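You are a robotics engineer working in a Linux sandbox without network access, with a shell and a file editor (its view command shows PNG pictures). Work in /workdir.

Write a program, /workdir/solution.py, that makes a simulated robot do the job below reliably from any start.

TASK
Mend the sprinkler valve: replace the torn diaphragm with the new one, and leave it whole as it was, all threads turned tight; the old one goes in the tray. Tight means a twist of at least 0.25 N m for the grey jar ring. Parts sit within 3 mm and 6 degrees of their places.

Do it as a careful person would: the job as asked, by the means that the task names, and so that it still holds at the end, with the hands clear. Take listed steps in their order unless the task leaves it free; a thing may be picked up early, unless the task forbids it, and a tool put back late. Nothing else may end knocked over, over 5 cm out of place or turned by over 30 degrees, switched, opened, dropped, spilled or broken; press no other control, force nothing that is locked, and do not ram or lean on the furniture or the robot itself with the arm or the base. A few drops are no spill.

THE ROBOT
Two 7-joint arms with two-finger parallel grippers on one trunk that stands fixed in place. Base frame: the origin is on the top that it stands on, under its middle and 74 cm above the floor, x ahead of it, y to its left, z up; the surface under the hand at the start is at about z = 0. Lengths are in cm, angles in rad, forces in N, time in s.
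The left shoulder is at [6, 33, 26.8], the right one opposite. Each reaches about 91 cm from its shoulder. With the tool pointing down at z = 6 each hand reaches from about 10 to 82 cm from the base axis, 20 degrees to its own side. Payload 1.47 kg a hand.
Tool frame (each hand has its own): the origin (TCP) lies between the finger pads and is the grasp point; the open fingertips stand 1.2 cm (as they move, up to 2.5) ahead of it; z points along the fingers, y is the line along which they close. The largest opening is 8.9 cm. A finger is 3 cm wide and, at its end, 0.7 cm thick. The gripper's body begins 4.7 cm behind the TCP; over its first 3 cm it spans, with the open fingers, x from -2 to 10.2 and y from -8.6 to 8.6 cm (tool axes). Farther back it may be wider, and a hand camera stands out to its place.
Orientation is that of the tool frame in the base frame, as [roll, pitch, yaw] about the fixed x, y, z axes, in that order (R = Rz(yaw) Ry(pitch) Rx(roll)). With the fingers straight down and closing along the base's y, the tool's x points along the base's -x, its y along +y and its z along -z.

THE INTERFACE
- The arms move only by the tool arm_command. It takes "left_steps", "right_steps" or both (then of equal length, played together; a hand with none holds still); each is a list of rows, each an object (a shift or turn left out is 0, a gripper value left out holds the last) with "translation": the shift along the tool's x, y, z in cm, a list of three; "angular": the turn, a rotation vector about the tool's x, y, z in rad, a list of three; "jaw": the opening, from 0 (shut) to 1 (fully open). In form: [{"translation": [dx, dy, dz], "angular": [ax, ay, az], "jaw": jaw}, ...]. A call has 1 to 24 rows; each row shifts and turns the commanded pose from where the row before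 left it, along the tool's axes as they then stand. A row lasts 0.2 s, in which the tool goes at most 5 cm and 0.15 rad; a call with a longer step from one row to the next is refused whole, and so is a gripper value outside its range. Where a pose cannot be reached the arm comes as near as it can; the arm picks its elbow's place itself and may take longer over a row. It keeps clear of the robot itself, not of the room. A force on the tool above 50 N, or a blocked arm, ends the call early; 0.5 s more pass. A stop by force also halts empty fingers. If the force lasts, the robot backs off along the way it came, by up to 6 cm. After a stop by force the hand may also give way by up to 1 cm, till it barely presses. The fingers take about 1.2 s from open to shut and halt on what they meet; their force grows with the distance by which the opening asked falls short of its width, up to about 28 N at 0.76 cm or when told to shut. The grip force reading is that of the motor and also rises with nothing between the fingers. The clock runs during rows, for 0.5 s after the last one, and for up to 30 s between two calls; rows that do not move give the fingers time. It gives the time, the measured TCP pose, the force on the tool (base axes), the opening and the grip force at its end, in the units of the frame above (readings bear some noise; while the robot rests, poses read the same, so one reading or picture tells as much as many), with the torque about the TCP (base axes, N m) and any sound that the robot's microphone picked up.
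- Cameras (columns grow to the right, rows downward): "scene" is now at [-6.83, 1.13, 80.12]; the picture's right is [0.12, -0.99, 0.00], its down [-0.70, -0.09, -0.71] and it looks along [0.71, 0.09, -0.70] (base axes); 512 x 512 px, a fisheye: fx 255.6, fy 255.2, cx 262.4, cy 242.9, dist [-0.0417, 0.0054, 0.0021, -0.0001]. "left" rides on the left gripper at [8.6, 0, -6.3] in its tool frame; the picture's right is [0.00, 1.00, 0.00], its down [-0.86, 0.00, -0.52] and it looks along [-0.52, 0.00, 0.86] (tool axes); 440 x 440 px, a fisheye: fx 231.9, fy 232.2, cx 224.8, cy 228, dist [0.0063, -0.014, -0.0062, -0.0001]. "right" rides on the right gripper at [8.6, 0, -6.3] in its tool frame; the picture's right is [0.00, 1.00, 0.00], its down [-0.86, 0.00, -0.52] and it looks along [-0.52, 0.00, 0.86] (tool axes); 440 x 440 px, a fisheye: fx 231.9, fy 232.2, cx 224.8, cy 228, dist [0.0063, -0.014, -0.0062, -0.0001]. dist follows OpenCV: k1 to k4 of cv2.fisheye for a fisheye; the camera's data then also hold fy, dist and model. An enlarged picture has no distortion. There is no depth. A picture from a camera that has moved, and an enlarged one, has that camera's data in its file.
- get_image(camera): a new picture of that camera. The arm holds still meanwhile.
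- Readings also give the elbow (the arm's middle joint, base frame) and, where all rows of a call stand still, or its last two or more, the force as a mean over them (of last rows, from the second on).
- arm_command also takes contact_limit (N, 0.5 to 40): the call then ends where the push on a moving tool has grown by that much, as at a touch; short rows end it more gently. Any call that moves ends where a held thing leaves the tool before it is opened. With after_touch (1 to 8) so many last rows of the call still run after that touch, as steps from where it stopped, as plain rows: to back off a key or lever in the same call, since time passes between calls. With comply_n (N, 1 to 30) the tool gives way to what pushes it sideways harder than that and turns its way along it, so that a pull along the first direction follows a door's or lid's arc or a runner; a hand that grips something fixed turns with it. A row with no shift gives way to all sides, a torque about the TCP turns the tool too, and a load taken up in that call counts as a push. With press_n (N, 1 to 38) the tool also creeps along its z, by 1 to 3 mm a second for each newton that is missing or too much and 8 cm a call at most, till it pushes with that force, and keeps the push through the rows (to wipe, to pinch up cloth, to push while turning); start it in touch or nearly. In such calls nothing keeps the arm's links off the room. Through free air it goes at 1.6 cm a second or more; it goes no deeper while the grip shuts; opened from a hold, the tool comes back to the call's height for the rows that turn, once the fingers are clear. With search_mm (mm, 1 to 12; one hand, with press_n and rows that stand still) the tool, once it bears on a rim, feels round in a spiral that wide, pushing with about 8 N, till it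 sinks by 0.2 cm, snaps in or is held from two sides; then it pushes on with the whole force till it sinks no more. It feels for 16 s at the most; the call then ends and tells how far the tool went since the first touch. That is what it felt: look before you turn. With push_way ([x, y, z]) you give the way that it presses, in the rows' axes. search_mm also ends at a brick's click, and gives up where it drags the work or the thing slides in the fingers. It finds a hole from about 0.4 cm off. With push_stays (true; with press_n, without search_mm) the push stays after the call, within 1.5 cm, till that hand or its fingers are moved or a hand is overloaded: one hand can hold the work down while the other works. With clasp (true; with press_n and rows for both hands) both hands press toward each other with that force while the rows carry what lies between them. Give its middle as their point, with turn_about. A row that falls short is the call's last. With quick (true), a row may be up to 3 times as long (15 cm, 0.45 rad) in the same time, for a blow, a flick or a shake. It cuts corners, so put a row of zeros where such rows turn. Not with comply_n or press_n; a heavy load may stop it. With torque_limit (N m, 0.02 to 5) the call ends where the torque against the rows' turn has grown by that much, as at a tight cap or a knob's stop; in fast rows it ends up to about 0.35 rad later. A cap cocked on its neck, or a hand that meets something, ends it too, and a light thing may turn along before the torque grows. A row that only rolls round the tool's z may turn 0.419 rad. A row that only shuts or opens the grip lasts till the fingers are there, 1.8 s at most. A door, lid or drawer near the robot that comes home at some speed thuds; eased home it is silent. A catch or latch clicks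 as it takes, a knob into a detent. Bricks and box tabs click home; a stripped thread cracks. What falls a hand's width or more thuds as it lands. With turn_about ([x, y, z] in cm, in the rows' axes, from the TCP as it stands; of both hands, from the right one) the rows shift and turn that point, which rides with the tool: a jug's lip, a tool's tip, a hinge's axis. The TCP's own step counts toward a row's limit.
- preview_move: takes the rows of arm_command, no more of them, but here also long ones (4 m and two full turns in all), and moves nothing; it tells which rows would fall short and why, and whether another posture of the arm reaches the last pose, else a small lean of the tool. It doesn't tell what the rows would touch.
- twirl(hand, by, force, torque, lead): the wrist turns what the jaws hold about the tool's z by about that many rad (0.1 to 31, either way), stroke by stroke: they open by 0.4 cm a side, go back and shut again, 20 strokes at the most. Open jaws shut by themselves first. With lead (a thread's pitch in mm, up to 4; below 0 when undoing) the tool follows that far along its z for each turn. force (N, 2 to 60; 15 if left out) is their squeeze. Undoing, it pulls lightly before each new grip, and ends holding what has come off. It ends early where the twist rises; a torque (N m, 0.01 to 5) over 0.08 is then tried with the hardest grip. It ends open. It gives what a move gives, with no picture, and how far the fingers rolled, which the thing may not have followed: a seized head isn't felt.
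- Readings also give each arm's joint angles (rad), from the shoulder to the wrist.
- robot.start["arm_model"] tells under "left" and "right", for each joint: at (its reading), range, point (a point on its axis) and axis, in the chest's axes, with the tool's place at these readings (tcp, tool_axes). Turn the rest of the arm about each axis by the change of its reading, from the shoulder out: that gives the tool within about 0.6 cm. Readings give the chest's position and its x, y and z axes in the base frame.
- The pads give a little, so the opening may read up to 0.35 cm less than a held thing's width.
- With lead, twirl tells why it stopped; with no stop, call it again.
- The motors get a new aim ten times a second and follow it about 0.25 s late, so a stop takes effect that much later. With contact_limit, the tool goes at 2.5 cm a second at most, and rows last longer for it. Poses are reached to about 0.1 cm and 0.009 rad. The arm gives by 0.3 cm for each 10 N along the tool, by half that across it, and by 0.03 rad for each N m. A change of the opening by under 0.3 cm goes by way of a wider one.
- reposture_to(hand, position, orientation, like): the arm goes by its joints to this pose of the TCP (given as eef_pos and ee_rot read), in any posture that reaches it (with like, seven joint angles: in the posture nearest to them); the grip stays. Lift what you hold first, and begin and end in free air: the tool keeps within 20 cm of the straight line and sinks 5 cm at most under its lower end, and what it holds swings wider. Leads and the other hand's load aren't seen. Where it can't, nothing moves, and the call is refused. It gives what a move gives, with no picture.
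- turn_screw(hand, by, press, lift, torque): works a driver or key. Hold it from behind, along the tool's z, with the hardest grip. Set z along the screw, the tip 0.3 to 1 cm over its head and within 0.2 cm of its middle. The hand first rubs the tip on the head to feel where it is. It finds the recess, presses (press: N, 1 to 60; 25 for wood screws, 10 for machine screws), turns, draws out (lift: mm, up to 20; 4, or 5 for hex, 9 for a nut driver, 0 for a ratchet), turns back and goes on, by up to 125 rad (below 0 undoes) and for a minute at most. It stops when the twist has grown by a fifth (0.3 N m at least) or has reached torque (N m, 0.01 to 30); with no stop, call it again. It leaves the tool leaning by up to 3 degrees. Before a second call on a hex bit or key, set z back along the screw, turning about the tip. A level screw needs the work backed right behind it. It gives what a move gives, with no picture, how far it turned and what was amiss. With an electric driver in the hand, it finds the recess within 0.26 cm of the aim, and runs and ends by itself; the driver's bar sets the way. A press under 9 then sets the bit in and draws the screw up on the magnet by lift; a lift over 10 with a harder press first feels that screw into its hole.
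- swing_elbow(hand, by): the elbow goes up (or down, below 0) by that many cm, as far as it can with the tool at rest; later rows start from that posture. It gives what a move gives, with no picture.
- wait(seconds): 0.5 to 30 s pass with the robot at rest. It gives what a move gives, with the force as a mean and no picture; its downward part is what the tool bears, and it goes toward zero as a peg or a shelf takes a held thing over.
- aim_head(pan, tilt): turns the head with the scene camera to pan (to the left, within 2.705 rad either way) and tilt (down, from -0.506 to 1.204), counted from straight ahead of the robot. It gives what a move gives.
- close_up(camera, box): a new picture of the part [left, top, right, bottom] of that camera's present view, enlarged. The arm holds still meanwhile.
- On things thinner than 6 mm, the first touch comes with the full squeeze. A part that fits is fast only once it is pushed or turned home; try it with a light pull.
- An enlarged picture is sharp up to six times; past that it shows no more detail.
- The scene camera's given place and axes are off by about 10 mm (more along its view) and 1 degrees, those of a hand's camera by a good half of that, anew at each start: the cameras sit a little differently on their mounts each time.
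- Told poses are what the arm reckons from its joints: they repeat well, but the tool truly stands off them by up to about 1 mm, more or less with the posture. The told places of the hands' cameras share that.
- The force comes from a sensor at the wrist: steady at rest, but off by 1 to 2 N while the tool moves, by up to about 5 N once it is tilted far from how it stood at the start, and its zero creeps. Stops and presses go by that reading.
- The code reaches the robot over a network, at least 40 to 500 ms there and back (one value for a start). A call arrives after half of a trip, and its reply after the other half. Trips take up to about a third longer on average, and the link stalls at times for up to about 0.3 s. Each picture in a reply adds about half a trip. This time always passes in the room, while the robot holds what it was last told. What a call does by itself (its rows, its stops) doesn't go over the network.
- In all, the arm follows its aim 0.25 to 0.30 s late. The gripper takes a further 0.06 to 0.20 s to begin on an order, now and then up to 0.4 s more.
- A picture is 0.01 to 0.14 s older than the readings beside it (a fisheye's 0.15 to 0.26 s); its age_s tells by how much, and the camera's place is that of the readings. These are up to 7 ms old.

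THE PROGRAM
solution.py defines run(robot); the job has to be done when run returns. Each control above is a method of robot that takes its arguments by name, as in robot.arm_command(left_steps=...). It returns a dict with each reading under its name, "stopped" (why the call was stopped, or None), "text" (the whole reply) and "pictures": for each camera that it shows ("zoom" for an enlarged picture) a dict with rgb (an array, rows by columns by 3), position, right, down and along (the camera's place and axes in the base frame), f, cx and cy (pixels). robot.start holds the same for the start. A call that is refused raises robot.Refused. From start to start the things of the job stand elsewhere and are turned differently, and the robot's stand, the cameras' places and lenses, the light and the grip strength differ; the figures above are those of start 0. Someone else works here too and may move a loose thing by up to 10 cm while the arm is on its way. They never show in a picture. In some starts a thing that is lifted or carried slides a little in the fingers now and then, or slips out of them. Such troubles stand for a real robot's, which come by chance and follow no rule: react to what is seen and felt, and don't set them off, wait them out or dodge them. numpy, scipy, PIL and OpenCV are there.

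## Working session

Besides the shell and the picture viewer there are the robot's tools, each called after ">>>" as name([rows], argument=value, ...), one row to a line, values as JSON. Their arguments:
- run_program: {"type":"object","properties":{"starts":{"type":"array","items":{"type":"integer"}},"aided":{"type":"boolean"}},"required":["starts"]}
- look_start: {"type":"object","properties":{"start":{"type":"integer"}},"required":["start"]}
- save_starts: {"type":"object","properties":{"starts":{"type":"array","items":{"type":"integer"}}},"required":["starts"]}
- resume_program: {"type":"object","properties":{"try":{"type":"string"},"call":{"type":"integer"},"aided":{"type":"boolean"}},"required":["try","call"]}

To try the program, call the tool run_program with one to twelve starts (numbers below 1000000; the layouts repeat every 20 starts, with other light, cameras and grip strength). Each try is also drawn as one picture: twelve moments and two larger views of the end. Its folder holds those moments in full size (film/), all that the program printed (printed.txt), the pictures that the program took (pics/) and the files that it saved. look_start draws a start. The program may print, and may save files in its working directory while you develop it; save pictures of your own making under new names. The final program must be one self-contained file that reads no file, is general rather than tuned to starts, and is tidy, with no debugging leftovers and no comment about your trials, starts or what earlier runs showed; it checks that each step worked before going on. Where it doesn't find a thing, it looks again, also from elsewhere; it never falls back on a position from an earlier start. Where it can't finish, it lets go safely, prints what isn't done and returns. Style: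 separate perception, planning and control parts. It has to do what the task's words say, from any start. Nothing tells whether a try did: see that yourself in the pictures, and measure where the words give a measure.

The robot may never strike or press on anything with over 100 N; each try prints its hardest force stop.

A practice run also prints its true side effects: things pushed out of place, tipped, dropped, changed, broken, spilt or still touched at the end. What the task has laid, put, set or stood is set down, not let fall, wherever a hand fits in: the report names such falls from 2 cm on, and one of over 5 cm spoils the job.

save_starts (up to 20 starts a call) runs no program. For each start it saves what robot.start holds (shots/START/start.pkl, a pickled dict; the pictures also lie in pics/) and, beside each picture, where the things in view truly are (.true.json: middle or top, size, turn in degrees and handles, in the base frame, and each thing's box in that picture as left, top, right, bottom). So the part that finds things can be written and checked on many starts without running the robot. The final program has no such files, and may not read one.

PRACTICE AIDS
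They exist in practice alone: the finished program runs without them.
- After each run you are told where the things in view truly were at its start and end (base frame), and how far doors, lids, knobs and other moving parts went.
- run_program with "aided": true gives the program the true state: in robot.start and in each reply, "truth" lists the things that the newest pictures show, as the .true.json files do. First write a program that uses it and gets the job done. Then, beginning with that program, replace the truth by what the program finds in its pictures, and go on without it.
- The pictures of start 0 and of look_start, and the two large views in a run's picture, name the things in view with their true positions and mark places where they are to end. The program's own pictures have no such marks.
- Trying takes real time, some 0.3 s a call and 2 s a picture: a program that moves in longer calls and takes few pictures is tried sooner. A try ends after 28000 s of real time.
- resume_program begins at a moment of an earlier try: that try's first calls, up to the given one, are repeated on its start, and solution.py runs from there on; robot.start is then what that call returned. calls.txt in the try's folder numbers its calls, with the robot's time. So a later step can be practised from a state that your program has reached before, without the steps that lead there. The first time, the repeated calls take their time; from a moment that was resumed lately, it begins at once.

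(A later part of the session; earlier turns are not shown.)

```bash
cd /workdir; cat src/d_control.py src/z_debug.py
```

```text
# ======================================================================================
# Control
# ======================================================================================

LOW_ELBOW = 45.0


class FellShort(Trouble):
    """The arm could not get to a pose."""


class Dropped(Trouble):
    """The held part has left the fingers."""

    def __init__(self, part, place):
        super().__init__(f'the {part.name} slipped out of the fingers')
        self.part, self.place = part, place


class Link:
    """The robot, with its latest readings."""

    def __init__(self, robot):
        self.robot, self.readings, self.settled = robot, robot.start, False

    def act(self, control, **arguments):
        try:
            self.readings = getattr(self.robot, control)(**arguments)
        except self.robot.Refused as refusal:
            raise Trouble(f'{control} was refused: {refusal}')
        self.settled = False
        return self.readings

    def settle(self):
        if not self.settled:
            self.act('wait', seconds=0.8)
            self.settled = True

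    def close_up(self, camera, local, radius):
        """An enlarged picture of the ball of that radius round a point given in the camera's frame."""
        lens = self.robot.start['pictures'][camera]
        size = lens['rgb'].shape[0]
        aside = max(np.hypot(*local[:2]), 1e-6)
        middle = [lens['cx'], lens['cy']] + lens['f'] * np.arctan2(aside, local[2]) * local[:2] / aside
        half = np.clip(lens['f'] * np.arctan(radius / np.linalg.norm(local)), size / 12, size / 2.8)
        u, v = np.clip(middle, half, size - half)
        self.settle()
        box = [int(u - half), int(v - half), int(u + half), int(v + half)]
        return self.robot.close_up(camera=camera, box=box)['pictures']['zoom']


class Arm:
    """One arm with its gripper and its camera."""

    def __init__(self, link, side):
        self.link, self.side = link, side
        self.sign = 1 if side == 'left' else -1
        self.offsets = []           # of the tool's place as the camera's data give it, from its reading
        self.mount = NOMINAL_MOUNT
        self.valve = None           # the valve's axis as this arm sees it, once its camera is calibrated
        self.part = None            # what it holds, that part's pose in the tool frame, and the opening
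        self.grip, self.width = None, 0.0
        self.slanted = False        # whether the part was taken as it lay, rather than upright
        self.aim = self.pose

    def reading(self, name):
        return self.link.readings[f'{self.side}_{name}']

    @property
    def pose(self):
        offset = np.mean(self.offsets, 0) if self.offsets else 0
        axes = Rotation.from_euler('xyz', self.reading('ee_rot')).as_matrix()
        return frame(np.array(self.reading('eef_pos')) + offset, axes)

    @property
    def gap(self):
        return self.reading('finger_gap')

    @property
    def twist(self):
        return self.sign * self.reading('joint angles')[6]

    def body(self, gap=None):
        """Points on the hand and on what it holds, in the tool frame."""
        points = Fingers(self.gap if gap is None else gap).underside()
        return points if self.part is None else np.vstack([points, transform(self.grip, self.part.shape.hull[::3])])

    def settle(self):
        """Lets the arm come to rest, and reckons further moves from where it really is."""
        self.link.settle()
        self.aim = self.pose
        self.check_hold()

    def check_hold(self):
        if self.part is not None and self.gap < self.width - 0.28:
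            part, self.part = self.part, None
            raise Dropped(part, self.pose)

    def hold(self, part, pose, slanted=False):
        """Notes that the fingers now hold a part that has the given pose."""
        self.part, self.grip, self.width, self.slanted = part, inverse(self.pose) @ pose, self.gap, slanted

    def tool_for(self, place, heading):
        return tool_for(place, heading, self.part.shape, self.grip)

    def look(self, point, radius):
        self.settle()
        picture = self.link.close_up(self.side, transform(inverse(self.pose @ self.mount), point), radius)
        tool = camera_pose(picture) @ inverse(NOMINAL_MOUNT)
        self.offsets.append(tool[:3, 3] - self.reading('eef_pos'))
        self.aim = self.pose
        return View(picture, tool @ self.mount, tool, self.gap)

    @staticmethod
    def rows(start, poses):
        steps = [inverse(a) @ b for a, b in zip([start, *poses], poses)]
        return [{'translation': step[:3, 3].tolist(), 'angular': Rotation.from_matrix(step[:3, :3]).as_rotvec().tolist()}
                for step in steps]

    def can_follow(self, route):
        poses = [self.aim]
        for stop in route:
            if not np.allclose(stop, poses[-1], atol=0.003):
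                unturned = abs(wrap(heading_of(poses[-1]) - heading_of(self.aim))) < 0.01
                poses += between(self.side, poses[-1], stop, 9.0, 0.6, self.twist if unturned else None)
        if len(poses) == 1:
            return True
        if len(poses) > 25:
            poses = [poses[k] for k in np.linspace(0, len(poses) - 1, 25).round().astype(int)]
        try:
            preview = self.link.robot.preview_move(**{f'{self.side}_steps': self.rows(poses[0], poses[1:])})
        except self.link.robot.Refused:
            return False
        return 'fall short' not in preview['text']

    def command(self, rows, **options):
        """Sends rows and checks that a held part is still there; tells whether the call was stopped."""
        reply = self.link.act('arm_command', **{f'{self.side}_steps': rows}, **options)
        short = 'out of reach' in reply['text']
        if reply['stopped'] or short:
            self.aim = self.pose
        self.check_hold()
        if short:
            raise FellShort(f'the {self.side} arm fell short')
        return bool(reply['stopped'])

    def follow(self, poses, **options):
        for k in range(0, len(poses), 24):
            rows = self.rows(self.aim, poses[k:k + 24])
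            self.aim = poses[k:k + 24][-1]
            if self.command(rows, **options):
                return True
        return False

    def feel(self, target, force, step=0.15):
        """Moves straight toward a pose till something pushes back; tells whether it did."""
        return self.follow(between(self.side, self.aim, target, step, 0.05, self.twist), contact_limit=force)

    def move(self, target):
        """Moves straight to a pose through free air."""
        if np.allclose(target, self.aim, atol=0.003):
            return
        step = 4.0 if self.part is None else 2.5
        if self.follow(between(self.side, self.aim, target, step, 0.14, self.twist)):
            raise Trouble(f'the {self.side} arm was stopped on its way')

    def keep_elbow_up(self):
        """Swings the elbow back up if it has sunk, which would bring the forearm near the table."""
        if self.reading('elbow')[2] < LOW_ELBOW:
            self.link.act('swing_elbow', hand=self.side, by=15)
            self.check_hold()

    def roll(self, angle, rate=0.41, lead=0.0, **options):
        """Turns about the tool's z, following a thread of the given pitch."""
        turns = np.linspace(0, angle, int(np.ceil(abs(angle) / rate)) + 1)[1:]
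        return self.follow([self.aim @ frame([0, 0, lead * a / (2 * np.pi)], turn(z=a)) for a in turns], **options)

    def set_gap(self, gap):
        self.command([{'jaw': min(1.0, gap / MAX_GAP)}])

    def release(self):
        gap, self.part = opening_for(self.part, self.slanted), None
        self.set_gap(gap)

    def line_up(self, place):
        """Brings the foot of the held part over a place as closely as the arm can."""
        for _ in range(5):
            self.settle()
            error = (place - self.pose @ self.grip)[:2, 3]
            if np.hypot(*error) < 0.05:
                break
            self.move(shifted(self.aim, *0.8 * error))

    def press(self, force, **options):
        """Pushes along the tool's z with the given force."""
        self.command([{'translation': [0, 0, 0]}] * 10, press_n=force, **options)
        self.aim = self.pose




# ---- debugging (development only)
import pickle, traceback
#CFG
np.set_printoptions(suppress=True, precision=2, linewidth=200)
LOG = open('log.txt', 'w'); DATA = []; LAST = {'drops': 0, 'elbow': 99}
def log(*a): print(*a, file=LOG, flush=True)
def tr(name):
    for t in LAST.get('truth') or []:
        if name.split()[-1] in t['name'] and (name.split()[0] in t['name']): return f"TRUE {t['centre']} foot {t['foot_top_z'][0]} tilt {t['tilt']}"
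    return ''
class Spy:
    def __init__(s, r):
        s.r = r; s.start = r.start; s.Refused = r.Refused; s.n = 0
        LAST['rng'] = np.random.default_rng(int(r.start['pictures']['left']['f'] * 1000) + CFG.get('seed', 0))
    def inject(s, k):
        job, rng = LAST.get('job'), LAST['rng']
        if job is None or job.arm.part is None or LAST['drops'] >= CFG.get('drops', 0) or 'press_n' in k: return None
        arm = job.arm; key = arm.side + '_steps'; rows = k.get(key); part = arm.part
        if not rows or 'jaw' in rows[0] or arm.slanted or part.name not in CFG.get('parts', [part.name]): return None
        if apart(arm.aim, arm.valve) < 2 and arm.aim[2, 3] < part.seat + part.grip + 1.2: return None
        if apart(arm.aim, arm.valve) < 2 and rng.random() > CFG.get('valve', 1): return None
        if rng.random() > CFG['p'] * min(len(rows), 8) / 5: return None
        cut = int(rng.integers(1, len(rows) + 1)); LAST['drops'] += 1
        wide = {'jaw': min(1, (arm.width + 1.5) / MAX_GAP)}; shut = {'jaw': part.squeeze / MAX_GAP}
        r = s.r.arm_command(**{**k, key: rows[:cut]}); s.n += 1
        p = np.array(r[arm.side + '_eef_pos']); far = np.hypot(*(p[:2] - arm.valve[:2, 3])) > 7
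        tilt = rng.uniform(*CFG.get('tilts', (0.5, 0.95))) if far and p[2] > 7 and rng.random() < CFG.get('tilt', 0) else 0
        log(f'NOTE inject drop of {part.name} at', p, 'tilt', round(tilt, 2))
        if tilt:
            s.r.arm_command(**{key: [{'angular': [0, tilt / 8, 0]}] * 8}); s.n += 2
        s.r.arm_command(**{key: [wide, {}, {}, {}]}); s.n += 1
        if tilt: s.r.arm_command(**{key: [{'angular': [0, -tilt / 8, 0]}] * 8})
        r = s.r.arm_command(**{key: [shut]})
        return {**r, 'stopped': 'injected'}
    def __getattr__(s, name):
        f = getattr(s.r, name)
        def g(**k):
            r = s.inject(k) if name == 'arm_command' else None
            s.n += 1; r = r or f(**k)
            if 'truth' in r: LAST['truth'] = r['truth']
            if name == 'preview_move' and 'fall short' in r['text']: log(f'  #{s.n} preview', r['text'][:130].replace('\n', ' '))
            if name in ('arm_command', 'twirl'):
                side = k.get('hand') or ('left' if 'left_steps' in k else 'right')
                known = ('stopped in', 'time_s', 'left_', 'right_', 'chest', 'head', 'left joints', 'right joints', 'stops so far')
                extra = [l[:200] for l in r['text'].split('\n') if not l.startswith(known)]
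                opts = {a: b for a, b in k.items() if 'steps' not in a}
                if r[side + '_elbow'][2] < min(45, LAST['elbow'] - 2): LAST['elbow'] = r[side + '_elbow'][2]; log(f'  #{s.n} NOTE low elbow', r[side + '_elbow'], r[side + '_eef_pos'], r[side + '_ee_rot'])
                if r['stopped'] or extra or 'press_n' in k:
                    log(f'  #{s.n} t{r["time_s"]} {side}', opts, r[side + '_eef_pos'], 'F', r[side + '_force'], 'gap', r[side + '_finger_gap'], (r['stopped'] or '').split('):')[-1][:(40 if 'as much as was asked' in (r['stopped'] or '') else 160)], *extra)
            return r
        return g
_look = Arm.look
def look(self, point, radius):
    v = _look(self, point, radius); LAST['view'] = v
    return v
Arm.look = look
_locate = locate
def locate(view, shape, guesses, *a, **k):
    s = _locate(view, shape, guesses, *a, **k); LAST['found'] = s; LAST['guess'] = guesses[0]
    return s
def keep(part, v, pose, guess, **k):
    j = LAST['job']
    DATA.append(dict(n=j.link.robot.n, part=part.name, rgb=v.rgb, f=v.f, c=v.centre, camera=v.camera, tool=v.tool, gap=j.arm.gap, pose=pose, guess=guess, held=j.arm.part is not None, valve=j.arm.valve, inside=[q.name for q in j.table.inside], truth=LAST.get('truth'), **k))
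def lean_text(pose): return f'lean {np.degrees(lean_of(pose)):.0f}' + (f' yaw {np.degrees(np.arctan2(pose[1, 2], pose[0, 2])):.0f}' if lean_of(pose) > 0.1 else '')
_sight = Job.sight
def sight(self, part, guess, reach, upright=None):
    p = _sight(self, part, guess, reach, upright); s = LAST['found']
    keep(part, LAST['view'], s.pose, guess)
    log(f'  #{self.link.robot.n} sight {part.name}', 'OK' if p is not None else 'NO', round(s.support, 2), s.pose[:3, 3], 'd', (s.pose - guess)[:3, 3], lean_text(s.pose), tr(part.name))
    return p
Job.sight = sight
_tumbled = locate_tumbled
def locate_tumbled(view, part, point, *a):
    out = list(_tumbled(view, part, point, *a)); best = max(out or [Sighting(frame(point), 0)], key=lambda s: s.support)
    keep(part, view, best.pose, frame(point), examined=True)
    log(f"  #{LAST['job'].link.robot.n} examine", point, [round(s.support, 2) for s in out], middle_of(part.shape, best.pose), lean_text(best.pose), tr(part.name))
    return out
_track = track_held
def track_held(view, shape, expected, screens):
    s = _track(view, shape, expected, screens); j = LAST['job']; part = j.arm.part
    keep(part, view, s.pose, expected)
    log(f'  #{j.link.robot.n} held {part.name}', 'askew' if s is LAST['found'] else 'slid', round(s.support, 2), s.pose[:3, 3], 'd', view.tool[:3, :3].T @ (s.pose - expected)[:3, 3], lean_text(s.pose), tr(part.name))
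    return s
def spy(cls, name, after=None, before=None):
    f = getattr(cls, name)
    def g(self, *a, **k):
        if cls is Job: LAST['job'] = self
        log(f'#{self.link.robot.n} t{self.link.readings["time_s"]} {name}', *[x.name if isinstance(x, Part) else x[:3, 3] for x in a if isinstance(x, (Part, np.ndarray))])
        if before: before(self, *a)
        try: r = f(self, *a, **k)
        except Trouble as e: log('  !!', name, type(e).__name__, e); raise
        if after: log('   ', *after(self))
        return r
    setattr(cls, name, g)
def mover(j, part=None):
    rng = LAST['rng']
    if rng.random() < CFG.get('mover', 0):
        a = rng.uniform(0, 7); d = rng.uniform(1, 10) * np.array([np.cos(a), np.sin(a)]); log('NOTE belief moved', d)
        if part is None: j.table.tray = shifted(j.table.tray, *d)
        elif part in j.table.loose: j.table.loose[part] = shifted(j.table.loose[part], *d)
for n_ in ('set_down', 'insert', 'search', 'take_from_valve', 'unscrew_ring', 'tighten_ring', 'check_tray'): spy(Job, n_)
spy(Job, 'pick_up', before=mover); spy(Job, 'discard', before=mover)
spy(Job, 'grasp', lambda j: ('gap', j.arm.gap, 'tilt', np.degrees(np.arcsin(j.arm.pose[2, 0])).round(), 'twist', round(j.arm.twist, 2), 'elbow', j.arm.reading('elbow')))
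spy(Arm, 'release', lambda a: ('tilt', np.degrees(np.arcsin(a.pose[2, 0])).round(), 'twist', round(a.twist, 2), 'elbow', a.reading('elbow')))
spy(Job, 'calibrate', lambda j: (j.arm.side, j.arm.valve[:3, 3], (inverse(NOMINAL_MOUNT) @ j.arm.mount)[:3, 3], 'offset', np.mean(j.arm.offsets, 0)))
spy(Job, 'find_tray', lambda j: (j.table.tray[:2, 3],))
spy(Job, 'survey', lambda j: ('yaw', np.degrees(np.arctan2(j.table.board[1, 0], j.table.board[0, 0])).round(1), 'tray', None if j.table.tray is None else j.table.tray[:2, 3], 'new', [p[:2, 3] for p in j.table.loose.values()], cv2.imwrite('map.png', np.dstack([j.table.obstacles().heights * 9 + 60 * (j.table.obstacles().heights > 0), j.table.bare * 90, 0 * j.table.bare]).clip(0, 255).astype(np.uint8)[::-1, ::-1])),
    before=lambda j: setattr(j, 'arm', j.arms[int(CFG.get('right', 0))]))
spy(Arm, 'line_up', lambda a: ('err', (a.pose @ a.grip - a.valve)[:2, 3], 'z', (a.pose @ a.grip)[2, 3].round(2)))
_run = run
def run(robot):
    try: _run(Spy(robot))
    except Exception: log(traceback.format_exc()); raise
    finally: pickle.dump(DATA, open('data.pkl', 'wb'))
```

```bash
cd /workdir; sed -n 1,290p src/e_job.py
```

```text
# ======================================================================================
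# The job
# ======================================================================================

STROKE = 3.0
TIGHT = 0.45        # N m
ATTEMPTS = 6        # at picking a part up
SETBACKS = 4        # that one step may suffer

Step = namedtuple('Step', 'name action essential', defaults=[True])


class Job:
    def __init__(self, robot):
        self.link = Link(robot)
        self.link.settle()
        self.arms = [Arm(self.link, 'left'), Arm(self.link, 'right')]
        self.table = Table()
        self.surveyed = self.binned = self.tight = self.checked = False

    # ---- getting about ----------------------------------------------------------------

    def rest(self, arm):
        """Takes an arm up and out to its own side."""
        height = max(36.0, arm.aim[2, 3])
        arm.move(at_height(arm.aim, height))
        arm.move(frame([40, arm.sign * 54, height], downward(arm.sign * 0.55)))

    def travel(self, tools, rise=0.0, tries=8):
        """Goes to `rise` over the first of the tool poses that is in reach and gives that pose, else None."""
        arm = self.arm
        obstacles = self.table.obstacles()
        remaining = list(tools)
        for _ in range(min(tries, len(remaining))):
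            tool = remaining.pop(0)
            for detour in (False, True)[:1 + (min(tool[0, 3], arm.aim[0, 3]) < 18)]:
                route = plan_route(obstacles, arm.side, arm.aim, shifted(tool, z=rise), arm.body(), detour)
                if arm.can_follow([*route, tool]):
                    try:
                        for stop in route:
                            arm.keep_elbow_up()
                            arm.move(stop)
                        return tool
                    except FellShort:
                        break
            remaining.sort(key=lambda other: np.trace(other[:3, :3].T @ tool[:3, :3]) > 2.85)
        return None

    def hover(self, place, height, shunned_eye=None):
        """Goes over a place so that the camera sees it, and not as from a given eye; tells whether it could."""
        point = place[:3, 3]
        tools = [tool_over(place, heading, height) for heading in headings_at(self.arm.side, place)]
        if shunned_eye is not None:
            tools = [tool for tool in tools
                     if angle_between((tool @ NOMINAL_MOUNT)[:3, 3] - point, shunned_eye - point) > 0.45]
        return self.travel(rank_tools(self.table.obstacles(), self.arm.side, tools, self.arm.gap, point)) is not None

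    def use(self, arm):
        """Changes to an arm, and calibrates its camera if that has not been done."""
        if arm is not self.arm:
            self.rest(self.arm)
            self.arm = arm
        if arm.valve is None:
            self.calibrate()

    def other_arm(self):
        return self.arms[self.arm is self.arms[0]]

    # ---- looking ----------------------------------------------------------------------

    def head_view(self, point, radius):
        camera = camera_pose(self.link.robot.get_image(camera='scene')['pictures']['scene'])
        picture = self.link.close_up('scene', transform(inverse(camera), point), radius)
        return View(picture, camera_pose(picture))

    def survey(self):
        """Finds the valve, the tray and the new diaphragm with the head camera and maps the table."""
        table = self.table = Table()
        for arm in self.arms:
            self.rest(arm)
        for pan, tilt in ((0, 1.19), (0.4, 1.0), (-0.4, 1.0)):
            self.link.act('aim_head', pan=pan, tilt=tilt)
            wide = self.head_view([27, 0, 0], 50)
            board = find_board(wide, Table.POINTS)
            close = self.head_view(board.pose[:3, 3] + [0, 0, 10], 8)
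            valve = locate(close, table.stack(), [board.pose], 3, FREE * 0.3)
            if board.support > 0.25 and valve.support > 0.35:
                break
        else:
            raise Trouble('the valve was not found')
        table.board = frame([*valve.pose[:2, 3], 0], board.pose[:3, :3])
        table.clutter += 20 * (Table.POINTS[..., 0] > board.pose[0, 3] + 14)
        self.use(self.arm)
        wide.camera = shifted(wide.camera, *(self.arm.valve - valve.pose)[:3, 3])
        table.board = frame(self.arm.valve[:3, 3], board.pose[:3, :3])
        table.board = refine(wide, Plate(*BOARD), table.board, [1e-4] * 5 + [0.1]).pose
        tray = find_tray(wide, Table.POINTS)
        table.tray = tray.pose if tray.support > 0.4 else None
        table.survey(wide)
        blue = blobs(Table.POINTS, wide.colours(Table.POINTS + [0, 0, 1.6])['blue'], 1, 16)
        blue = [pose for pose in blue if not table.on_card(pose)]
        if blue:
            table.loose[NEW] = min(blue, key=lambda pose: apart(pose, table.board))
            table.survey(wide)
        else:
            table.lose(NEW, table.board)
        self.surveyed = True

    def calibrate(self):
        """Looks at the valve from several sides to learn its place and the hand camera's."""
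        arm, shape = self.arm, self.table.stack()
        calibration = Calibration(shape, frame(self.table.board[:3, 3]))
        arm.set_gap(MAX_GAP)
        poses = [(0, 12, 0), (0, 4, -1.9), (0, 4, 1.9), (5, 5, 0), (0, 2, 0), (0, 7, 1), (-4, 5, -1), (0, 9, -0.5)]
        for aside, rise, twist in poses:
            valve = calibration.valve()
            height = shape.height + (rise if calibration.views else max(rise, 9))
            if self.travel([tool_over(valve, outward(arm.side, valve) + twist, height) @ frame([0, aside, 0])]) is None:
                continue
            doubt = 2.0 if calibration.views else 4.5
            calibration.add(arm.look(valve[:3, 3] + [0, 0, shape.height - 3], 3.2 + 0.8 * doubt), doubt)
            arm.mount = calibration.mount()
            self.table.board = frame(calibration.valve()[:3, 3], self.table.board[:3, :3])
            if len(calibration.views) >= 5 and np.median(calibration.finish()) > 0.5:
                arm.mount, arm.valve = calibration.mount(), calibration.valve()
                return
        raise Trouble(f'the {arm.side} camera could not be calibrated on the valve')

    def screens(self, part):
        return [(self.table.stack(without=part), self.arm.valve)]

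    def seat_of(self, part):
        return shifted(self.arm.valve, z=part.seat)

    def look_at(self, part, pose, reach):
        shape = part.shape
        return self.arm.look(middle_of(shape, pose), max(shape.radius, shape.height / 2) + reach + 0.5)

    def sight(self, part, guess, reach, upright=None):
        """Looks for a part near a pose with the hand camera; gives its pose or None.

        `upright` tells that it stands level at the guessed height; it is taken from the guess if left out.
        """
        upright = lean_of(guess) < 1e-3 if upright is None else upright
        view = self.look_at(part, guess, reach)
        found = locate(view, part.shape, [guess], reach, LEVEL if upright else FREE, self.screens(part))
        if not is_recognised(view, part, found):
            return None
        floor = self.table.floor(middle_of(part.shape, found.pose))
        return found.pose if upright else grounded(view, part.shape, found.pose, floor)

    def is_seated(self, part, foot):
        pose = self.sight(part, shifted(self.arm.valve, z=foot), 0.5, upright=False)
        return pose is not None and abs(pose[2, 3] - foot) < 0.3 and lean_of(pose) < 0.08

    def vantage_points(self, first):
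        """Goes over a place and then over the rest of the table, giving a wide view from each."""
        spots = [shifted(frame([x, 0, 0]), y=self.table.board[1, 3] + y) for x in (14, 36) for y in (-34, -16, 0, 16)]
        for spot in [first] + sorted(spots, key=lambda spot: apart(spot, first)):
            if self.hover(frame([max(spot[0, 3], 17), spot[1, 3], 0]), 24):
                yield spot, self.arm.look(spot[:3, 3], 19)

    def examine(self, part, point):
        """Looks at a point from two sides for a part that may lie in any way; gives its pose or None."""
        shape = part.shape

        def sightings(near, reach):
            view = self.look_at(part, frame(near), reach + 1)
            return view, [Sighting(grounded(view, shape, pose, self.table.floor(middle_of(shape, pose))), support)
                          for pose, support in locate_tumbled(view, part, near, reach, self.screens(part))
                          if support > 0.9 * SEEN[part] and not self.table.is_taken(middle_of(shape, pose))]

        view, first = sightings(point, 3.5)
        if not first:
            return None
        near = np.r_[middle_of(shape, max(first, key=lambda sighting: sighting.support).pose)[:2], point[2]]
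        self.hover(frame(near), 10 + shape.height, view.camera[:3, 3])
        view, second = sightings(near, 2.5)
        found = agreeing(shape, first, second)
        return found.pose if found and is_recognised(view, part, found) else None

    def search(self, part):
        """Finds a lost part, be it in the valve, on it or anywhere on the table."""
        table, last, seat = self.table, self.table.lost[part], self.seat_of(part)
        self.arm.set_gap(opening_for(part))
        near_valve = apart(last, seat) < 7
        if near_valve and self.hover(seat, part.grip + 6) and self.is_seated(part, part.seat):
            table.put_inside(part)
            return
        for spot, view in self.vantage_points(last):
            for point in [seat[:3, 3]] * int(near_valve and apart(spot, seat) < 20) + table.hiding_places(view, spot):
                pose = self.examine(part, point)
                if pose is not None:
                    table.put_loose(part, pose)
                    return
        raise Trouble(f'the {part.name} was not found')

    def keep_track(self, part, reach):
        """Looks at a loose part again, and searches for it if it has gone; tells whether it was still there."""
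        seen = self.sight(part, self.table.place_of(part), reach)
        if seen is None:
            self.table.lose(part, self.table.place_of(part))
            self.search(part)
        else:
            self.table.loose[part] = seen
        return seen is not None

    def find_tray(self):
        first = self.table.board if self.table.tray is None else self.table.tray
        for spot, view in self.vantage_points(first):
            points = patch_around(spot, 20, 0.4)
            held = [] if self.arm.part is None else [(self.arm.part.shape, view.tool @ self.arm.grip)]
            tray = find_tray(view, points, view.screened(points, held))
            if tray.support > 0.55:
                self.table.tray = tray.pose
                return
        raise Trouble('the tray was not found')

    def check_grip(self):
        """Measures anew how the held part sits in the fingers."""
        arm = self.arm
        arm.settle()
        view = self.look_at(arm.part, arm.pose @ arm.grip, 0.7)
        found = track_held(view, arm.part.shape, view.tool @ arm.grip, self.screens(arm.part))
        if found.support > SEEN[arm.part]:
            arm.grip = inverse(view.tool) @ found.pose

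    # ---- handling ---------------------------------------------------------------------

    def lower_onto(self, tool, force):
        """Feels its way down to a grasp; tells whether it got there."""
        return not self.arm.feel(tool, force, 0.4) or self.arm.pose[2, 3] < tool[2, 3] + 0.3

    def grasp(self, part, pose):
        """Shuts the fingers on a part; tells whether they hold it."""
        arm, slanted = self.arm, has_toppled(pose)
        width = 2 * part.shape.radius if slanted else part.width
        arm.set_gap(max(part.squeeze, (width - 0.7) * slanted))
        if abs(arm.gap - width) > 0.3:
            arm.set_gap(opening_for(part, slanted))
            return False
        seen = self.sight(part, pose, 0.5)
        arm.hold(part, pose if seen is None else seen, slanted)
        return True

    def check_seat(self, part):
        """Lifts the open hand off a part in the valve and makes sure that the part is seated."""
        self.arm.move(shifted(self.arm.aim, z=4))
        if not self.is_seated(part, part.seat):
            self.table.lose(part, self.arm.valve)
            raise Trouble(f'the {part.name} is not seated')

    def take_from_valve(self, part):
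        arm, seat = self.arm, self.seat_of(part)
        arm.set_gap(opening_for(part))
        tool = self.travel([tool_over(seat, outward(arm.side, seat) + twist, part.grip) for twist in (0, 1, -1)], rise=4)
        if tool is None:
            raise Trouble('the valve is out of reach')
        if not (self.lower_onto(tool, 6) and self.grasp(part, seat)):
            self.check_seat(part)
            raise Trouble(f'the fingers did not get hold of the {part.name}')
        self.lift_out()

    def lift_out(self):
        """Draws the held part straight up till it is clear of the valve; leaves it there if it catches."""
        arm, part, start = self.arm, self.arm.part, self.arm.aim
        self.table.inside.remove(part)
        rise = self.table.stack().height + 1.0 - (arm.aim @ arm.grip)[2, 3]
        if arm.feel(shifted(start, z=rise), 8, 0.4):
            arm.feel(shifted(start, z=-0.5), 12)
            arm.release()
            self.table.put_inside(part)
            raise Trouble(f'the {part.name} caught on the valve')

    def pick_up(self, part):
        """Takes a loose part with the arm that reaches it."""
        table, shape, failed, out_of_reach = self.table, part.shape, [], set()
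        for _ in range(ATTEMPTS):
            arm, pose = self.arm, table.place_of(part)
            arm.set_gap(opening_for(part, has_toppled(pose)))
            tools = rank_grasps(table.obstacles(without=part), arm.side, part, pose)
            tools.sort(key=lambda tool: sum(abs(wrap(heading_of(tool) - heading)) < 0.6 for heading in failed))
            tool = self.travel(tools, rise=6)
            if tool is None:
                out_of_reach.add(arm)
                if self.other_arm() in out_of_reach:
                    break
                self.use(self.other_arm())
                continue
```

```bash
cd /workdir; sed -n 290,540p src/e_job.py; cat dev/odd.py; cat dev/sub.py
```

```text
                continue
            if not self.keep_track(part, 2.0):
                failed.append(heading_of(tool))
                continue
            seen = table.place_of(part)
            if not are_alike(shape, seen, pose, 0.8):
                continue
            tool = shifted(tool, *(middle_of(shape, seen) - middle_of(shape, pose)))
            arm.move(at_height(tool, arm.aim[2, 3]))
            if self.lower_onto(tool, 5):
                pose = self.sight(part, seen, 1.0)
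                if pose is None and is_tilted(tool):
                    pose = seen
                if pose is not None and are_alike(shape, pose, seen, 0.4) and self.grasp(part, pose):
                    del table.loose[part]
                    return
            failed.append(heading_of(tool))
            arm.move(shifted(tool, z=6))
        raise Trouble(f'the {part.name} could not be picked up')

    def set_down(self, place, slack):
        """Stands the held part on a place; tells whether it met the surface there, at most `slack` too high."""
        arm, part = self.arm, self.arm.part
        tools = rank_tools(self.table.obstacles(), arm.side,
                           [arm.tool_for(place, heading) for heading in headings_at(arm.side, place)],
                           opening_for(part, arm.slanted), place[:3, 3] + [0, 0, part.shape.height])
        tool = self.travel(tools, rise=6.5, tries=4)
        if tool is None:
            return False
        self.check_grip()
        tool = arm.tool_for(place, heading_of(tool))
        arm.move(shifted(tool, z=6.5))
        touched = arm.feel(shifted(tool, z=1.0), 5, 0.4) or arm.feel(shifted(tool, z=-0.8), 2.5)
        if not touched or arm.pose[2, 3] > tool[2, 3] + slack:
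            arm.move(shifted(tool, z=6.5))
            return False
        self.table.loose[part] = frame([*(arm.pose @ arm.grip)[:2, 3], place[2, 3]])
        arm.release()
        arm.move(shifted(arm.aim, z=5))
        self.keep_track(part, 1.0)
        return True

    def park(self):
        part = self.arm.part
        for attempt, spot in zip(range(10), self.table.parking_spots(part, self.arm.side)):
            if self.set_down(spot, min(0.3 + 0.3 * attempt, 1.2)):
                return
        raise Trouble(f'no place was found for the {part.name}')

    def fetch(self, part):
        """Sees to it that the hand holds that part upright, or nothing; a toppled part is stood up first."""
        for _ in range(ATTEMPTS):
            if self.arm.part is not None and (self.arm.part is not part or self.arm.slanted):
                self.park()
            if self.arm.part is part:
                return
            self.pick_up(part)
        raise Trouble(f'the {part.name} could not be stood up')

    def insert(self):
        """Lowers the held part onto its seat in the valve."""
        arm, part = self.arm, self.arm.part
        seat = self.seat_of(part)
        clear = self.table.stack().height + 1.8 - part.seat
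        tool = self.travel([arm.tool_for(seat, outward(arm.side, seat) + twist) for twist in (0, 1, -1)], rise=clear)
        if tool is None:
            raise Trouble('the valve is out of reach')

        def over_seat(height):
            return shifted(arm.tool_for(seat, heading_of(tool)), z=height)

        def gap_to_seat():
            return (arm.pose @ arm.grip)[2, 3] - part.seat

        self.check_grip()
        arm.move(over_seat(clear))
        for attempt in range(4):
            arm.feel(over_seat(part.entry + 0.5), 4, 0.4)
            self.check_grip()
            arm.move(over_seat(part.entry + 0.5))
            arm.line_up(seat)
            arm.feel(shifted(arm.aim, z=-part.entry - 0.7), 2.5)
            if gap_to_seat() > 0.25:
                arm.press(6, **({'comply_n': 1} if attempt < 2 else {'search_mm': 3}))
            if gap_to_seat() <= 0.25:
                return
            arm.move(shifted(arm.aim, z=part.entry + 0.5 - gap_to_seat()))
        self.park()
        raise Trouble(f'the {part.name} did not go in')

    # ---- the ring's thread ------------------------------------------------------------

    def grip_ring(self, twist):
        """Takes the ring on the valve, with the wrist turned by `twist`."""
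        arm = self.arm
        arm.set_gap(opening_for(RING))
        height = self.table.ring_foot + RING.grip
        tool = tool_over(arm.valve, outward(arm.side, arm.valve) + twist, height)
        if apart(arm.aim, tool) < 0.6 and abs(arm.aim[2, 3] - height) < 1.2:
            arm.move(tool_over(arm.valve, heading_of(arm.aim), height))
            arm.roll(wrap(heading_of(arm.aim) - outward(arm.side, arm.valve)) - twist)
        elif self.travel([tool], rise=6) is None or not self.lower_onto(tool, 6):
            raise Trouble('the fingers did not get down to the ring')
        arm.set_gap(RING.squeeze)
        if abs(arm.gap - RING.width) > 0.3:
            arm.set_gap(opening_for(RING))
            raise Trouble('the fingers did not get hold of the ring')

    def turn_ring(self, angle, **options):
        """Gives the ring one stroke; tells whether that was stopped."""
        self.grip_ring(angle / 2)
        stopped = self.arm.roll(angle, rate=0.3, lead=PITCH, **options)
        self.table.ring_foot = np.clip(self.table.ring_foot - PITCH * angle / (2 * np.pi), RING_HOME, RING.seat)
        return stopped

    def unscrew_ring(self):
        arm = self.arm
        for _ in range(16):
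            self.turn_ring(-STROKE)
            if not arm.feel(shifted(arm.aim, z=0.6), 5):
                arm.hold(RING, frame(transform(arm.pose, [0, 0, RING.grip])))
                self.lift_out()
                return
        raise Trouble('the ring did not come off')

    def let_go_of_ring(self):
        self.arm.set_gap(opening_for(RING))
        self.arm.move(shifted(self.arm.aim, z=4))

    def tighten_ring(self):
        """Screws the ring down, makes sure that it is home and not cocked, and only then turns it tight."""
        arm = self.arm
        for _ in range(12):
            if self.turn_ring(STROKE, torque_limit=0.12):
                break
        self.let_go_of_ring()
        if not self.is_seated(RING, RING_HOME):
            self.unscrew_ring()
            raise Trouble('the ring did not go down on its thread')
        self.table.ring_foot = RING_HOME
        self.grip_ring(STROKE / 2)
        reply = self.link.act('twirl', hand=arm.side, by=4, force=30, torque=TIGHT, lead=10 * PITCH)
        arm.aim = arm.pose
        self.let_go_of_ring()
        if 'rose to the torque' not in reply['text'] or not self.is_seated(RING, RING_HOME):
            raise Trouble('the ring is not tight')
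        self.tight = True

    # ---- the steps --------------------------------------------------------------------

    def take_out(self, part):
        self.fetch(None)
        if part is RING:
            self.unscrew_ring()
        else:
            self.take_from_valve(part)

    def discard(self):
        self.fetch(TORN)
        for attempt in range(4):
            self.find_tray()
            if self.set_down(frame([*self.table.tray[:2, 3], TRAY_FLOOR]), 0.3 + 0.3 * attempt):
                self.check_tray()
                return
        raise Trouble('the tray could not be reached')

    def check_tray(self):
        """Makes sure that the torn diaphragm lies in the tray."""
        table = self.table
        self.binned = False
        self.find_tray()
        self.keep_track(TORN, 1.0)
        if not table.in_tray(middle_of(TORN.shape, table.place_of(TORN))):
            raise Trouble('the torn diaphragm is not in the tray')
        self.binned, self.checked = True, self.tight

    def install(self, part):
        self.fetch(part)
        self.insert()
        self.arm.release()
        self.table.put_inside(part)
        self.check_seat(part)

    def remaining(self):
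        """The steps that are still to be done, in their order."""
        table, steps = self.table, []
        if not self.surveyed:
            steps.append(Step('find the valve', self.survey))
        steps += [Step(f'find the {part.name}', partial(self.search, part), part is not TORN) for part in table.lost]
        steps += [Step(f'lift the {part.name} off the valve', partial(self.fetch, part))
                  for part, pose in table.loose.items() if table.on_valve(pose)]
        if TORN in table.inside:
            steps += [Step(f'take out the {part.name}', partial(self.take_out, part)) for part in table.inside[::-1]]
        if not self.binned:
            steps.append(Step('put the torn diaphragm in the tray', self.discard, False))
        steps += [Step(f'put in the {part.name}', partial(self.install, part))
                  for part in (NEW, SPRING, BONNET, RING) if TORN in table.inside or part not in table.inside]
        if not self.tight:
            steps.append(Step('tighten the ring', self.tighten_ring))
        if self.binned and not self.checked:
            steps.append(Step('check the tray', self.check_tray, False))
        return steps

    def work(self):
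        """Goes through the steps till none is left or one that the rest depend on has failed too often."""
        setbacks = Counter()
        while True:
            steps = [step for step in self.remaining() if step.essential or setbacks[step.name] < SETBACKS]
            if not steps or setbacks[steps[0].name] >= SETBACKS:
                return
            try:
                steps[0].action()
            except Trouble as trouble:
                print(f'{steps[0].name}: {trouble}')
                setbacks[steps[0].name] += 1
                if isinstance(trouble, Dropped):
                    self.table.lose(trouble.part, trouble.place)

    def let_go(self):
        """Lowers a part that is still held onto whatever is below."""
        if self.arm.part is not None:
            self.arm.feel(at_height(self.arm.aim, 2), 4, 0.4)
            self.arm.release()

    def finish(self):
        """Puts down what is still held and takes the hand clear."""
        for action in (partial(self.fetch, None), self.let_go, partial(self.rest, self.arm)):
            try:
                action()
            except Trouble as trouble:
                print(trouble)


def run(robot):
    job = Job(robot)
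    try:
        job.work()
    finally:
        job.finish()
    undone = [step.name for step in job.remaining()]
    print('Not done: ' + '; '.join(undone) if undone else 'The valve is mended and the torn diaphragm is in the tray.')
import sys,re,glob
for f in sorted(glob.glob(f'/workdir/runs/{sys.argv[1]}*/log.txt')):
    print('==',f.split('/')[-2]); prev=''; hist=[]
    for l in open(f):
        m=re.search(r' d \[([^\]]*)\]',l); big=m and max(abs(float(x)) for x in m.group(1).split())>(0.25 if 'held' in l else 1.5)
        sup=re.search(r'held .* (askew|slid) (\S+)',l); tilt=re.match(r' +(gap \S+ )?tilt (\S+)',l)
        if (big or (sup and float(sup.group(2))<0.55) or (tilt and abs(float(tilt.group(2)))>5) or any(k in l for k in (' NO ','!!','press_n','left the tool','examine','short','calibrate right','Traceback','Error','NOTE'))) and 'preview' not in l and 'Dropped' not in l:
            print(re.sub(' +',' ',l.rstrip())[:int(sys.argv[2]) if len(sys.argv)>2 else 190])
def sub(path,pairs):
    path='/workdir/src/'+path; s=open(path).read()
    for a,b in pairs:
        assert s.count(a)==1,(path,a,s.count(a))
        s=s.replace(a,b)
    open(path,'w').write(s)
def span(path,start,end,new):
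    path='/workdir/src/'+path; s=open(path).read()
    assert s.count(start)==1,(start,s.count(start)); i=s.index(start); j=len(s) if end is None else s.index(end,i+1)
    open(path,'w').write(s[:i]+new+s[j:])
```

```bash
cd /workdir; ls runs/027_start13 runs/027_start13/film | head -40; grep -v preview runs/027_start13/log.txt | sed 's/np.float64//g; s/  */ /g' | head -60 | cut -c1-220
```

```text
runs/027_start13:
calls.txt
data.pkl
film
film.png
log.txt
map.png
pics
printed.txt
solution.py

runs/027_start13/film:
00_0s.png
01_33s.png
02_58s.png
03_93s.png
04_136s.png
05_193s.png
06_239s.png
07_331s.png
08_454s.png
09_596s.png
10_663s.png
11_747s.png
#1 t1.4 survey
#13 t19.8 calibrate
 left [32.64 6.03 0. ] [ 0.38 -0.68 0.46] offset [ 0.14 -0.03 0.04]
 yaw 92.0 tray [ 38. -17.] new [array([24.12, -4. ])] True
#40 t55.7 unscrew_ring
 #48 t71.2 left {'contact_limit': 5} [32.42, 5.96, 10.24] F [-2.4, -2.5, 0.2] gap 5.85 the force on the tool changed by as muc
 #54 t81.5 left {'contact_limit': 5} [32.32, 5.88, 10.43] F [0.6, -0.9, -0.2] gap 5.77 the force on the tool changed by as muc
 #60 t91.9 left {'contact_limit': 5} [32.46, 5.99, 10.52] F [-0.2, -1.1, 0.0] gap 5.85 the force on the tool changed by as muc
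 #66 t101.9 left {'contact_limit': 5} [32.45, 5.98, 10.67] F [-1.9, -2.9, 0.3] gap 5.85 the force on the tool changed by as muc
 #72 t111.9 left {'contact_limit': 5} [32.36, 5.92, 10.8] F [0.1, -0.9, 0.0] gap 5.77 the force on the tool changed by as muc
 #78 t122.0 left {'contact_limit': 5} [32.5, 6.03, 10.88] F [0.4, -0.8, -0.3] gap 5.85 the force on the tool changed by as muc
#85 t136.1 set_down [20.5 6. 0. ]
 #91 held jar ring slid 0.72 [20.42 5.97 6.48] d [-0. -0.01 -0.05] lean 0 TRUE [20.3, 5.9, 7.4] foot 6.4 tilt 0
 #94 t150.4 left {'contact_limit': 2.5} [20.4, 5.98, 2.48] F [0.2, -0.4, 0.5] gap 5.85 the force on the tool changed by as muc
#94 t150.4 release
 tilt 0.0 twist -0.05 elbow [7.1, 29.6, 56.4]
 #98 sight jar ring OK 0.73 [20.5 5.99 0. ] d [-0.04 0.03 0. ] lean 0 TRUE [20.4, 6.0, 1.0] foot 0.0 tilt 0
#98 t154.2 take_from_valve bonnet
#103 t161.4 grasp bonnet [32.64 6.03 8.35]
 #106 sight bonnet OK 0.85 [32.69 6. 8.35] d [ 0.04 -0.03 0. ] lean 0 TRUE [32.5, 6.0, 11.1] foot 8.3 tilt 0
 gap 2.44 tilt 0.0 twist -0.04 elbow [5.29, 32.29, 56.6]
#107 t167.0 set_down [43. 0. 0.]
 #113 held bonnet askew 0.86 [43.63 0.99 4.52] d [-1.17 0.14 2.06] lean 12 yaw -123 TRUE [43.2, 0.5, 7.2] foot 3.7 tilt 12
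 #116 t181.1 left {'contact_limit': 2.5} [43.1, 0.38, 7.67] F [1.1, -0.2, 0.4] gap 2.44 the force on the tool changed by as muc
#116 t181.1 release
 tilt 12.0 twist -1.78 elbow [17.6, 25.89, 53.29]
 #120 sight bonnet OK 0.82 [42.98 -0.01 0. ] d [0.02 0.04 0. ] lean 0 TRUE [42.8, 0.0, 2.9] foot 0.0 tilt 0
#120 t184.9 take_from_valve spring
 #125 t193.0 left {'contact_limit': 6} [32.57, 5.89, 12.73] F [0.0, -1.5, 1.0] gap 3.28 the force on the tool changed by as muc
 #128 sight spring NO 0.34 [32.64 6.65 8.69] d [-0. 0.63 0.19] lean 2 TRUE [33.5, 5.9, 9.5] foot 8.3 tilt 77
 !! take_from_valve Trouble the spring is not seated
#128 t195.4 search spring
 #134 sight spring NO 0.24 [34.07 4.97 9.91] d [ 1.43 -1.06 1.41] lean 4 TRUE [33.5, 5.9, 9.5] foot 8.3 tilt 77
 #140 examine [32.64 6.03 8.5 ] [(0.38), (0.24)] [34.53 5.63 10.61] lean 19 yaw -60 TRUE [33.5, 5.9, 9.5] foot 8.3 tilt 77
 #141 examine [37.25 12.15 0. ] [(0.18), 0.41, 0.22] [34.55 16.05 1.31] lean 2 TRUE [33.5, 5.9, 9.5] foot 8.3 tilt 77
 #142 examine [27.37 13.79 0. ] [0.0] [29.81 10.17 1.03] lean 0 TRUE [33.5, 5.9, 9.5] foot 8.3 tilt 77
 #143 examine [27.59 -1.94 0. ] [(0.23), (0.16), 0.24] [24.13 -2.67 0.97] lean 91 yaw 94 
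 #144 examine [36.75 3.17 1.6 ] [(0.19), (0.11), 0.32] [33.27 3. 2.07] lean 91 yaw 175 TRUE [33.5, 5.9, 9.5] foot 8.3 tilt 77
 #145 examine [36.54 9.17 1.6 ] [(-0.12), 0.0, 0.0] [32.97 8.04 2.7 ] lean 0 TRUE [33.5, 5.9, 9.5] foot 8.3 tilt 77
 #146 examine [28.75 2.89 1.6 ] [(-0.12), 0.0, 0.0] [29.98 6.31 2.7 ] lean 0 TRUE [33.5, 5.9, 9.5] foot 8.3 tilt 77
 #147 examine [28.54 8.89 1.6 ] [(-0.12), 0.0, 0.0] [32.22 8.3 2.7 ] lean 0 TRUE [33.5, 5.9, 9.5] foot 8.3 tilt 77
 #148 examine [36.95 -2.83 1.6 ] [(0.39), (0.28), 0.39] [34.71 -3.44 2.6 ] lean 94 yaw -2 
 #154 examine [32.64 6.03 8.5 ] [(0.37), (0.41)] [34.51 5.65 10.12] lean 12 yaw -94 TRUE [33.5, 5.9, 9.5] foot 8.3 tilt 77
 #155 examine [37.2 9.83 0. ] [(0.21), (0.14), (0.05)] [32.75 9.76 1.67] lean 24 yaw -58 TRUE [33.5, 5.9, 9.5] foot 8.3 tilt 77
 #156 examine [37.2 17.23 0. ] [(0.25), (0.15), 0.29] [34.26 15.91 1.01] lean 90 yaw 1 
 #157 examine [27.2 -4.37 0. ] [(0.13), 0.38] [24.46 -3.52 1.24] lean 5 
 #158 examine [36.75 3.17 1.6 ] [(0.19), (0.14), (0.15)] [33.38 2.71 3.9 ] lean 22 yaw -9 TRUE [33.5, 5.9, 9.5] foot 8.3 tilt 77
 #159 examine [36.54 9.17 1.6 ] [(-0.12), 0.0, 0.0] [31.32 9.34 2.7 ] lean 0 TRUE [33.5, 5.9, 9.5] foot 8.3 tilt 77
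 #160 examine [28.75 2.89 1.6 ] [(-0.12), 0.0, 0.0] [29.39 6.87 2.7 ] lean 0 TRUE [33.5, 5.9, 9.5] foot 8.3 tilt 77
 #161 examine [28.54 8.89 1.6 ] [(-0.12), 0.0, 0.0] [28.54 8.89 2.7 ] lean 0 TRUE [33.5, 5.9, 9.5] foot 8.3 tilt 77
 #162 examine [36.95 -2.83 1.6 ] [(0.24), (0.2), (0.26)] [34.5 -3.56 1.95] lean 91 yaw -1 
 #168 examine [32.64 6.03 8.5 ] [(0.19), 0.33, (0.15)] [36.4 6.02 9.95] lean 2 TRUE [33.5, 5.9, 9.5] foot 8.3 tilt 77
 #169 examine [27.43 -2.2 0. ] [(0.25), 0.28, 0.26] [25.43 -4.77 1.22] lean 2 
 #170 examine [ 38.43 -22.6 0. ] [(0.24)] [ 34.42 -22.57 1.24] lean 10 yaw 62 
 #171 examine [36.95 -2.83 1.6 ] [(0.27), 0.37, 0.32] [34.73 -3.94 3.04] lean 2 
 #172 examine [ 38. -17. 0.4] [(0.07), (0.03)] [ 38.91 -12.1 1.75] lean 15 yaw -52 
 #173 examine [28.96 -3.11 1.6 ] [(0.12), (0.2), (0.14)] [26.28 -5.18 3.67] lean 6 yaw -141 
 #174 examine [36.75 3.17 1.6 ] [(0.15), (0.15)] [33.3 2.5 3.2] lean 14 yaw -60 
 #180 examine [32.64 6.03 8.5 ] [(0.38), (0.19)] [35.09 6.7 11.33] lean 36 yaw 64 TRUE [33.5, 5.9, 9.5] foot 8.3 tilt 77
 #181 examine [37.2 12.33 0. ] [(0.23), (0.03), (0.19)] [34.75 15.3 1.48] lean 14 yaw 68 
```

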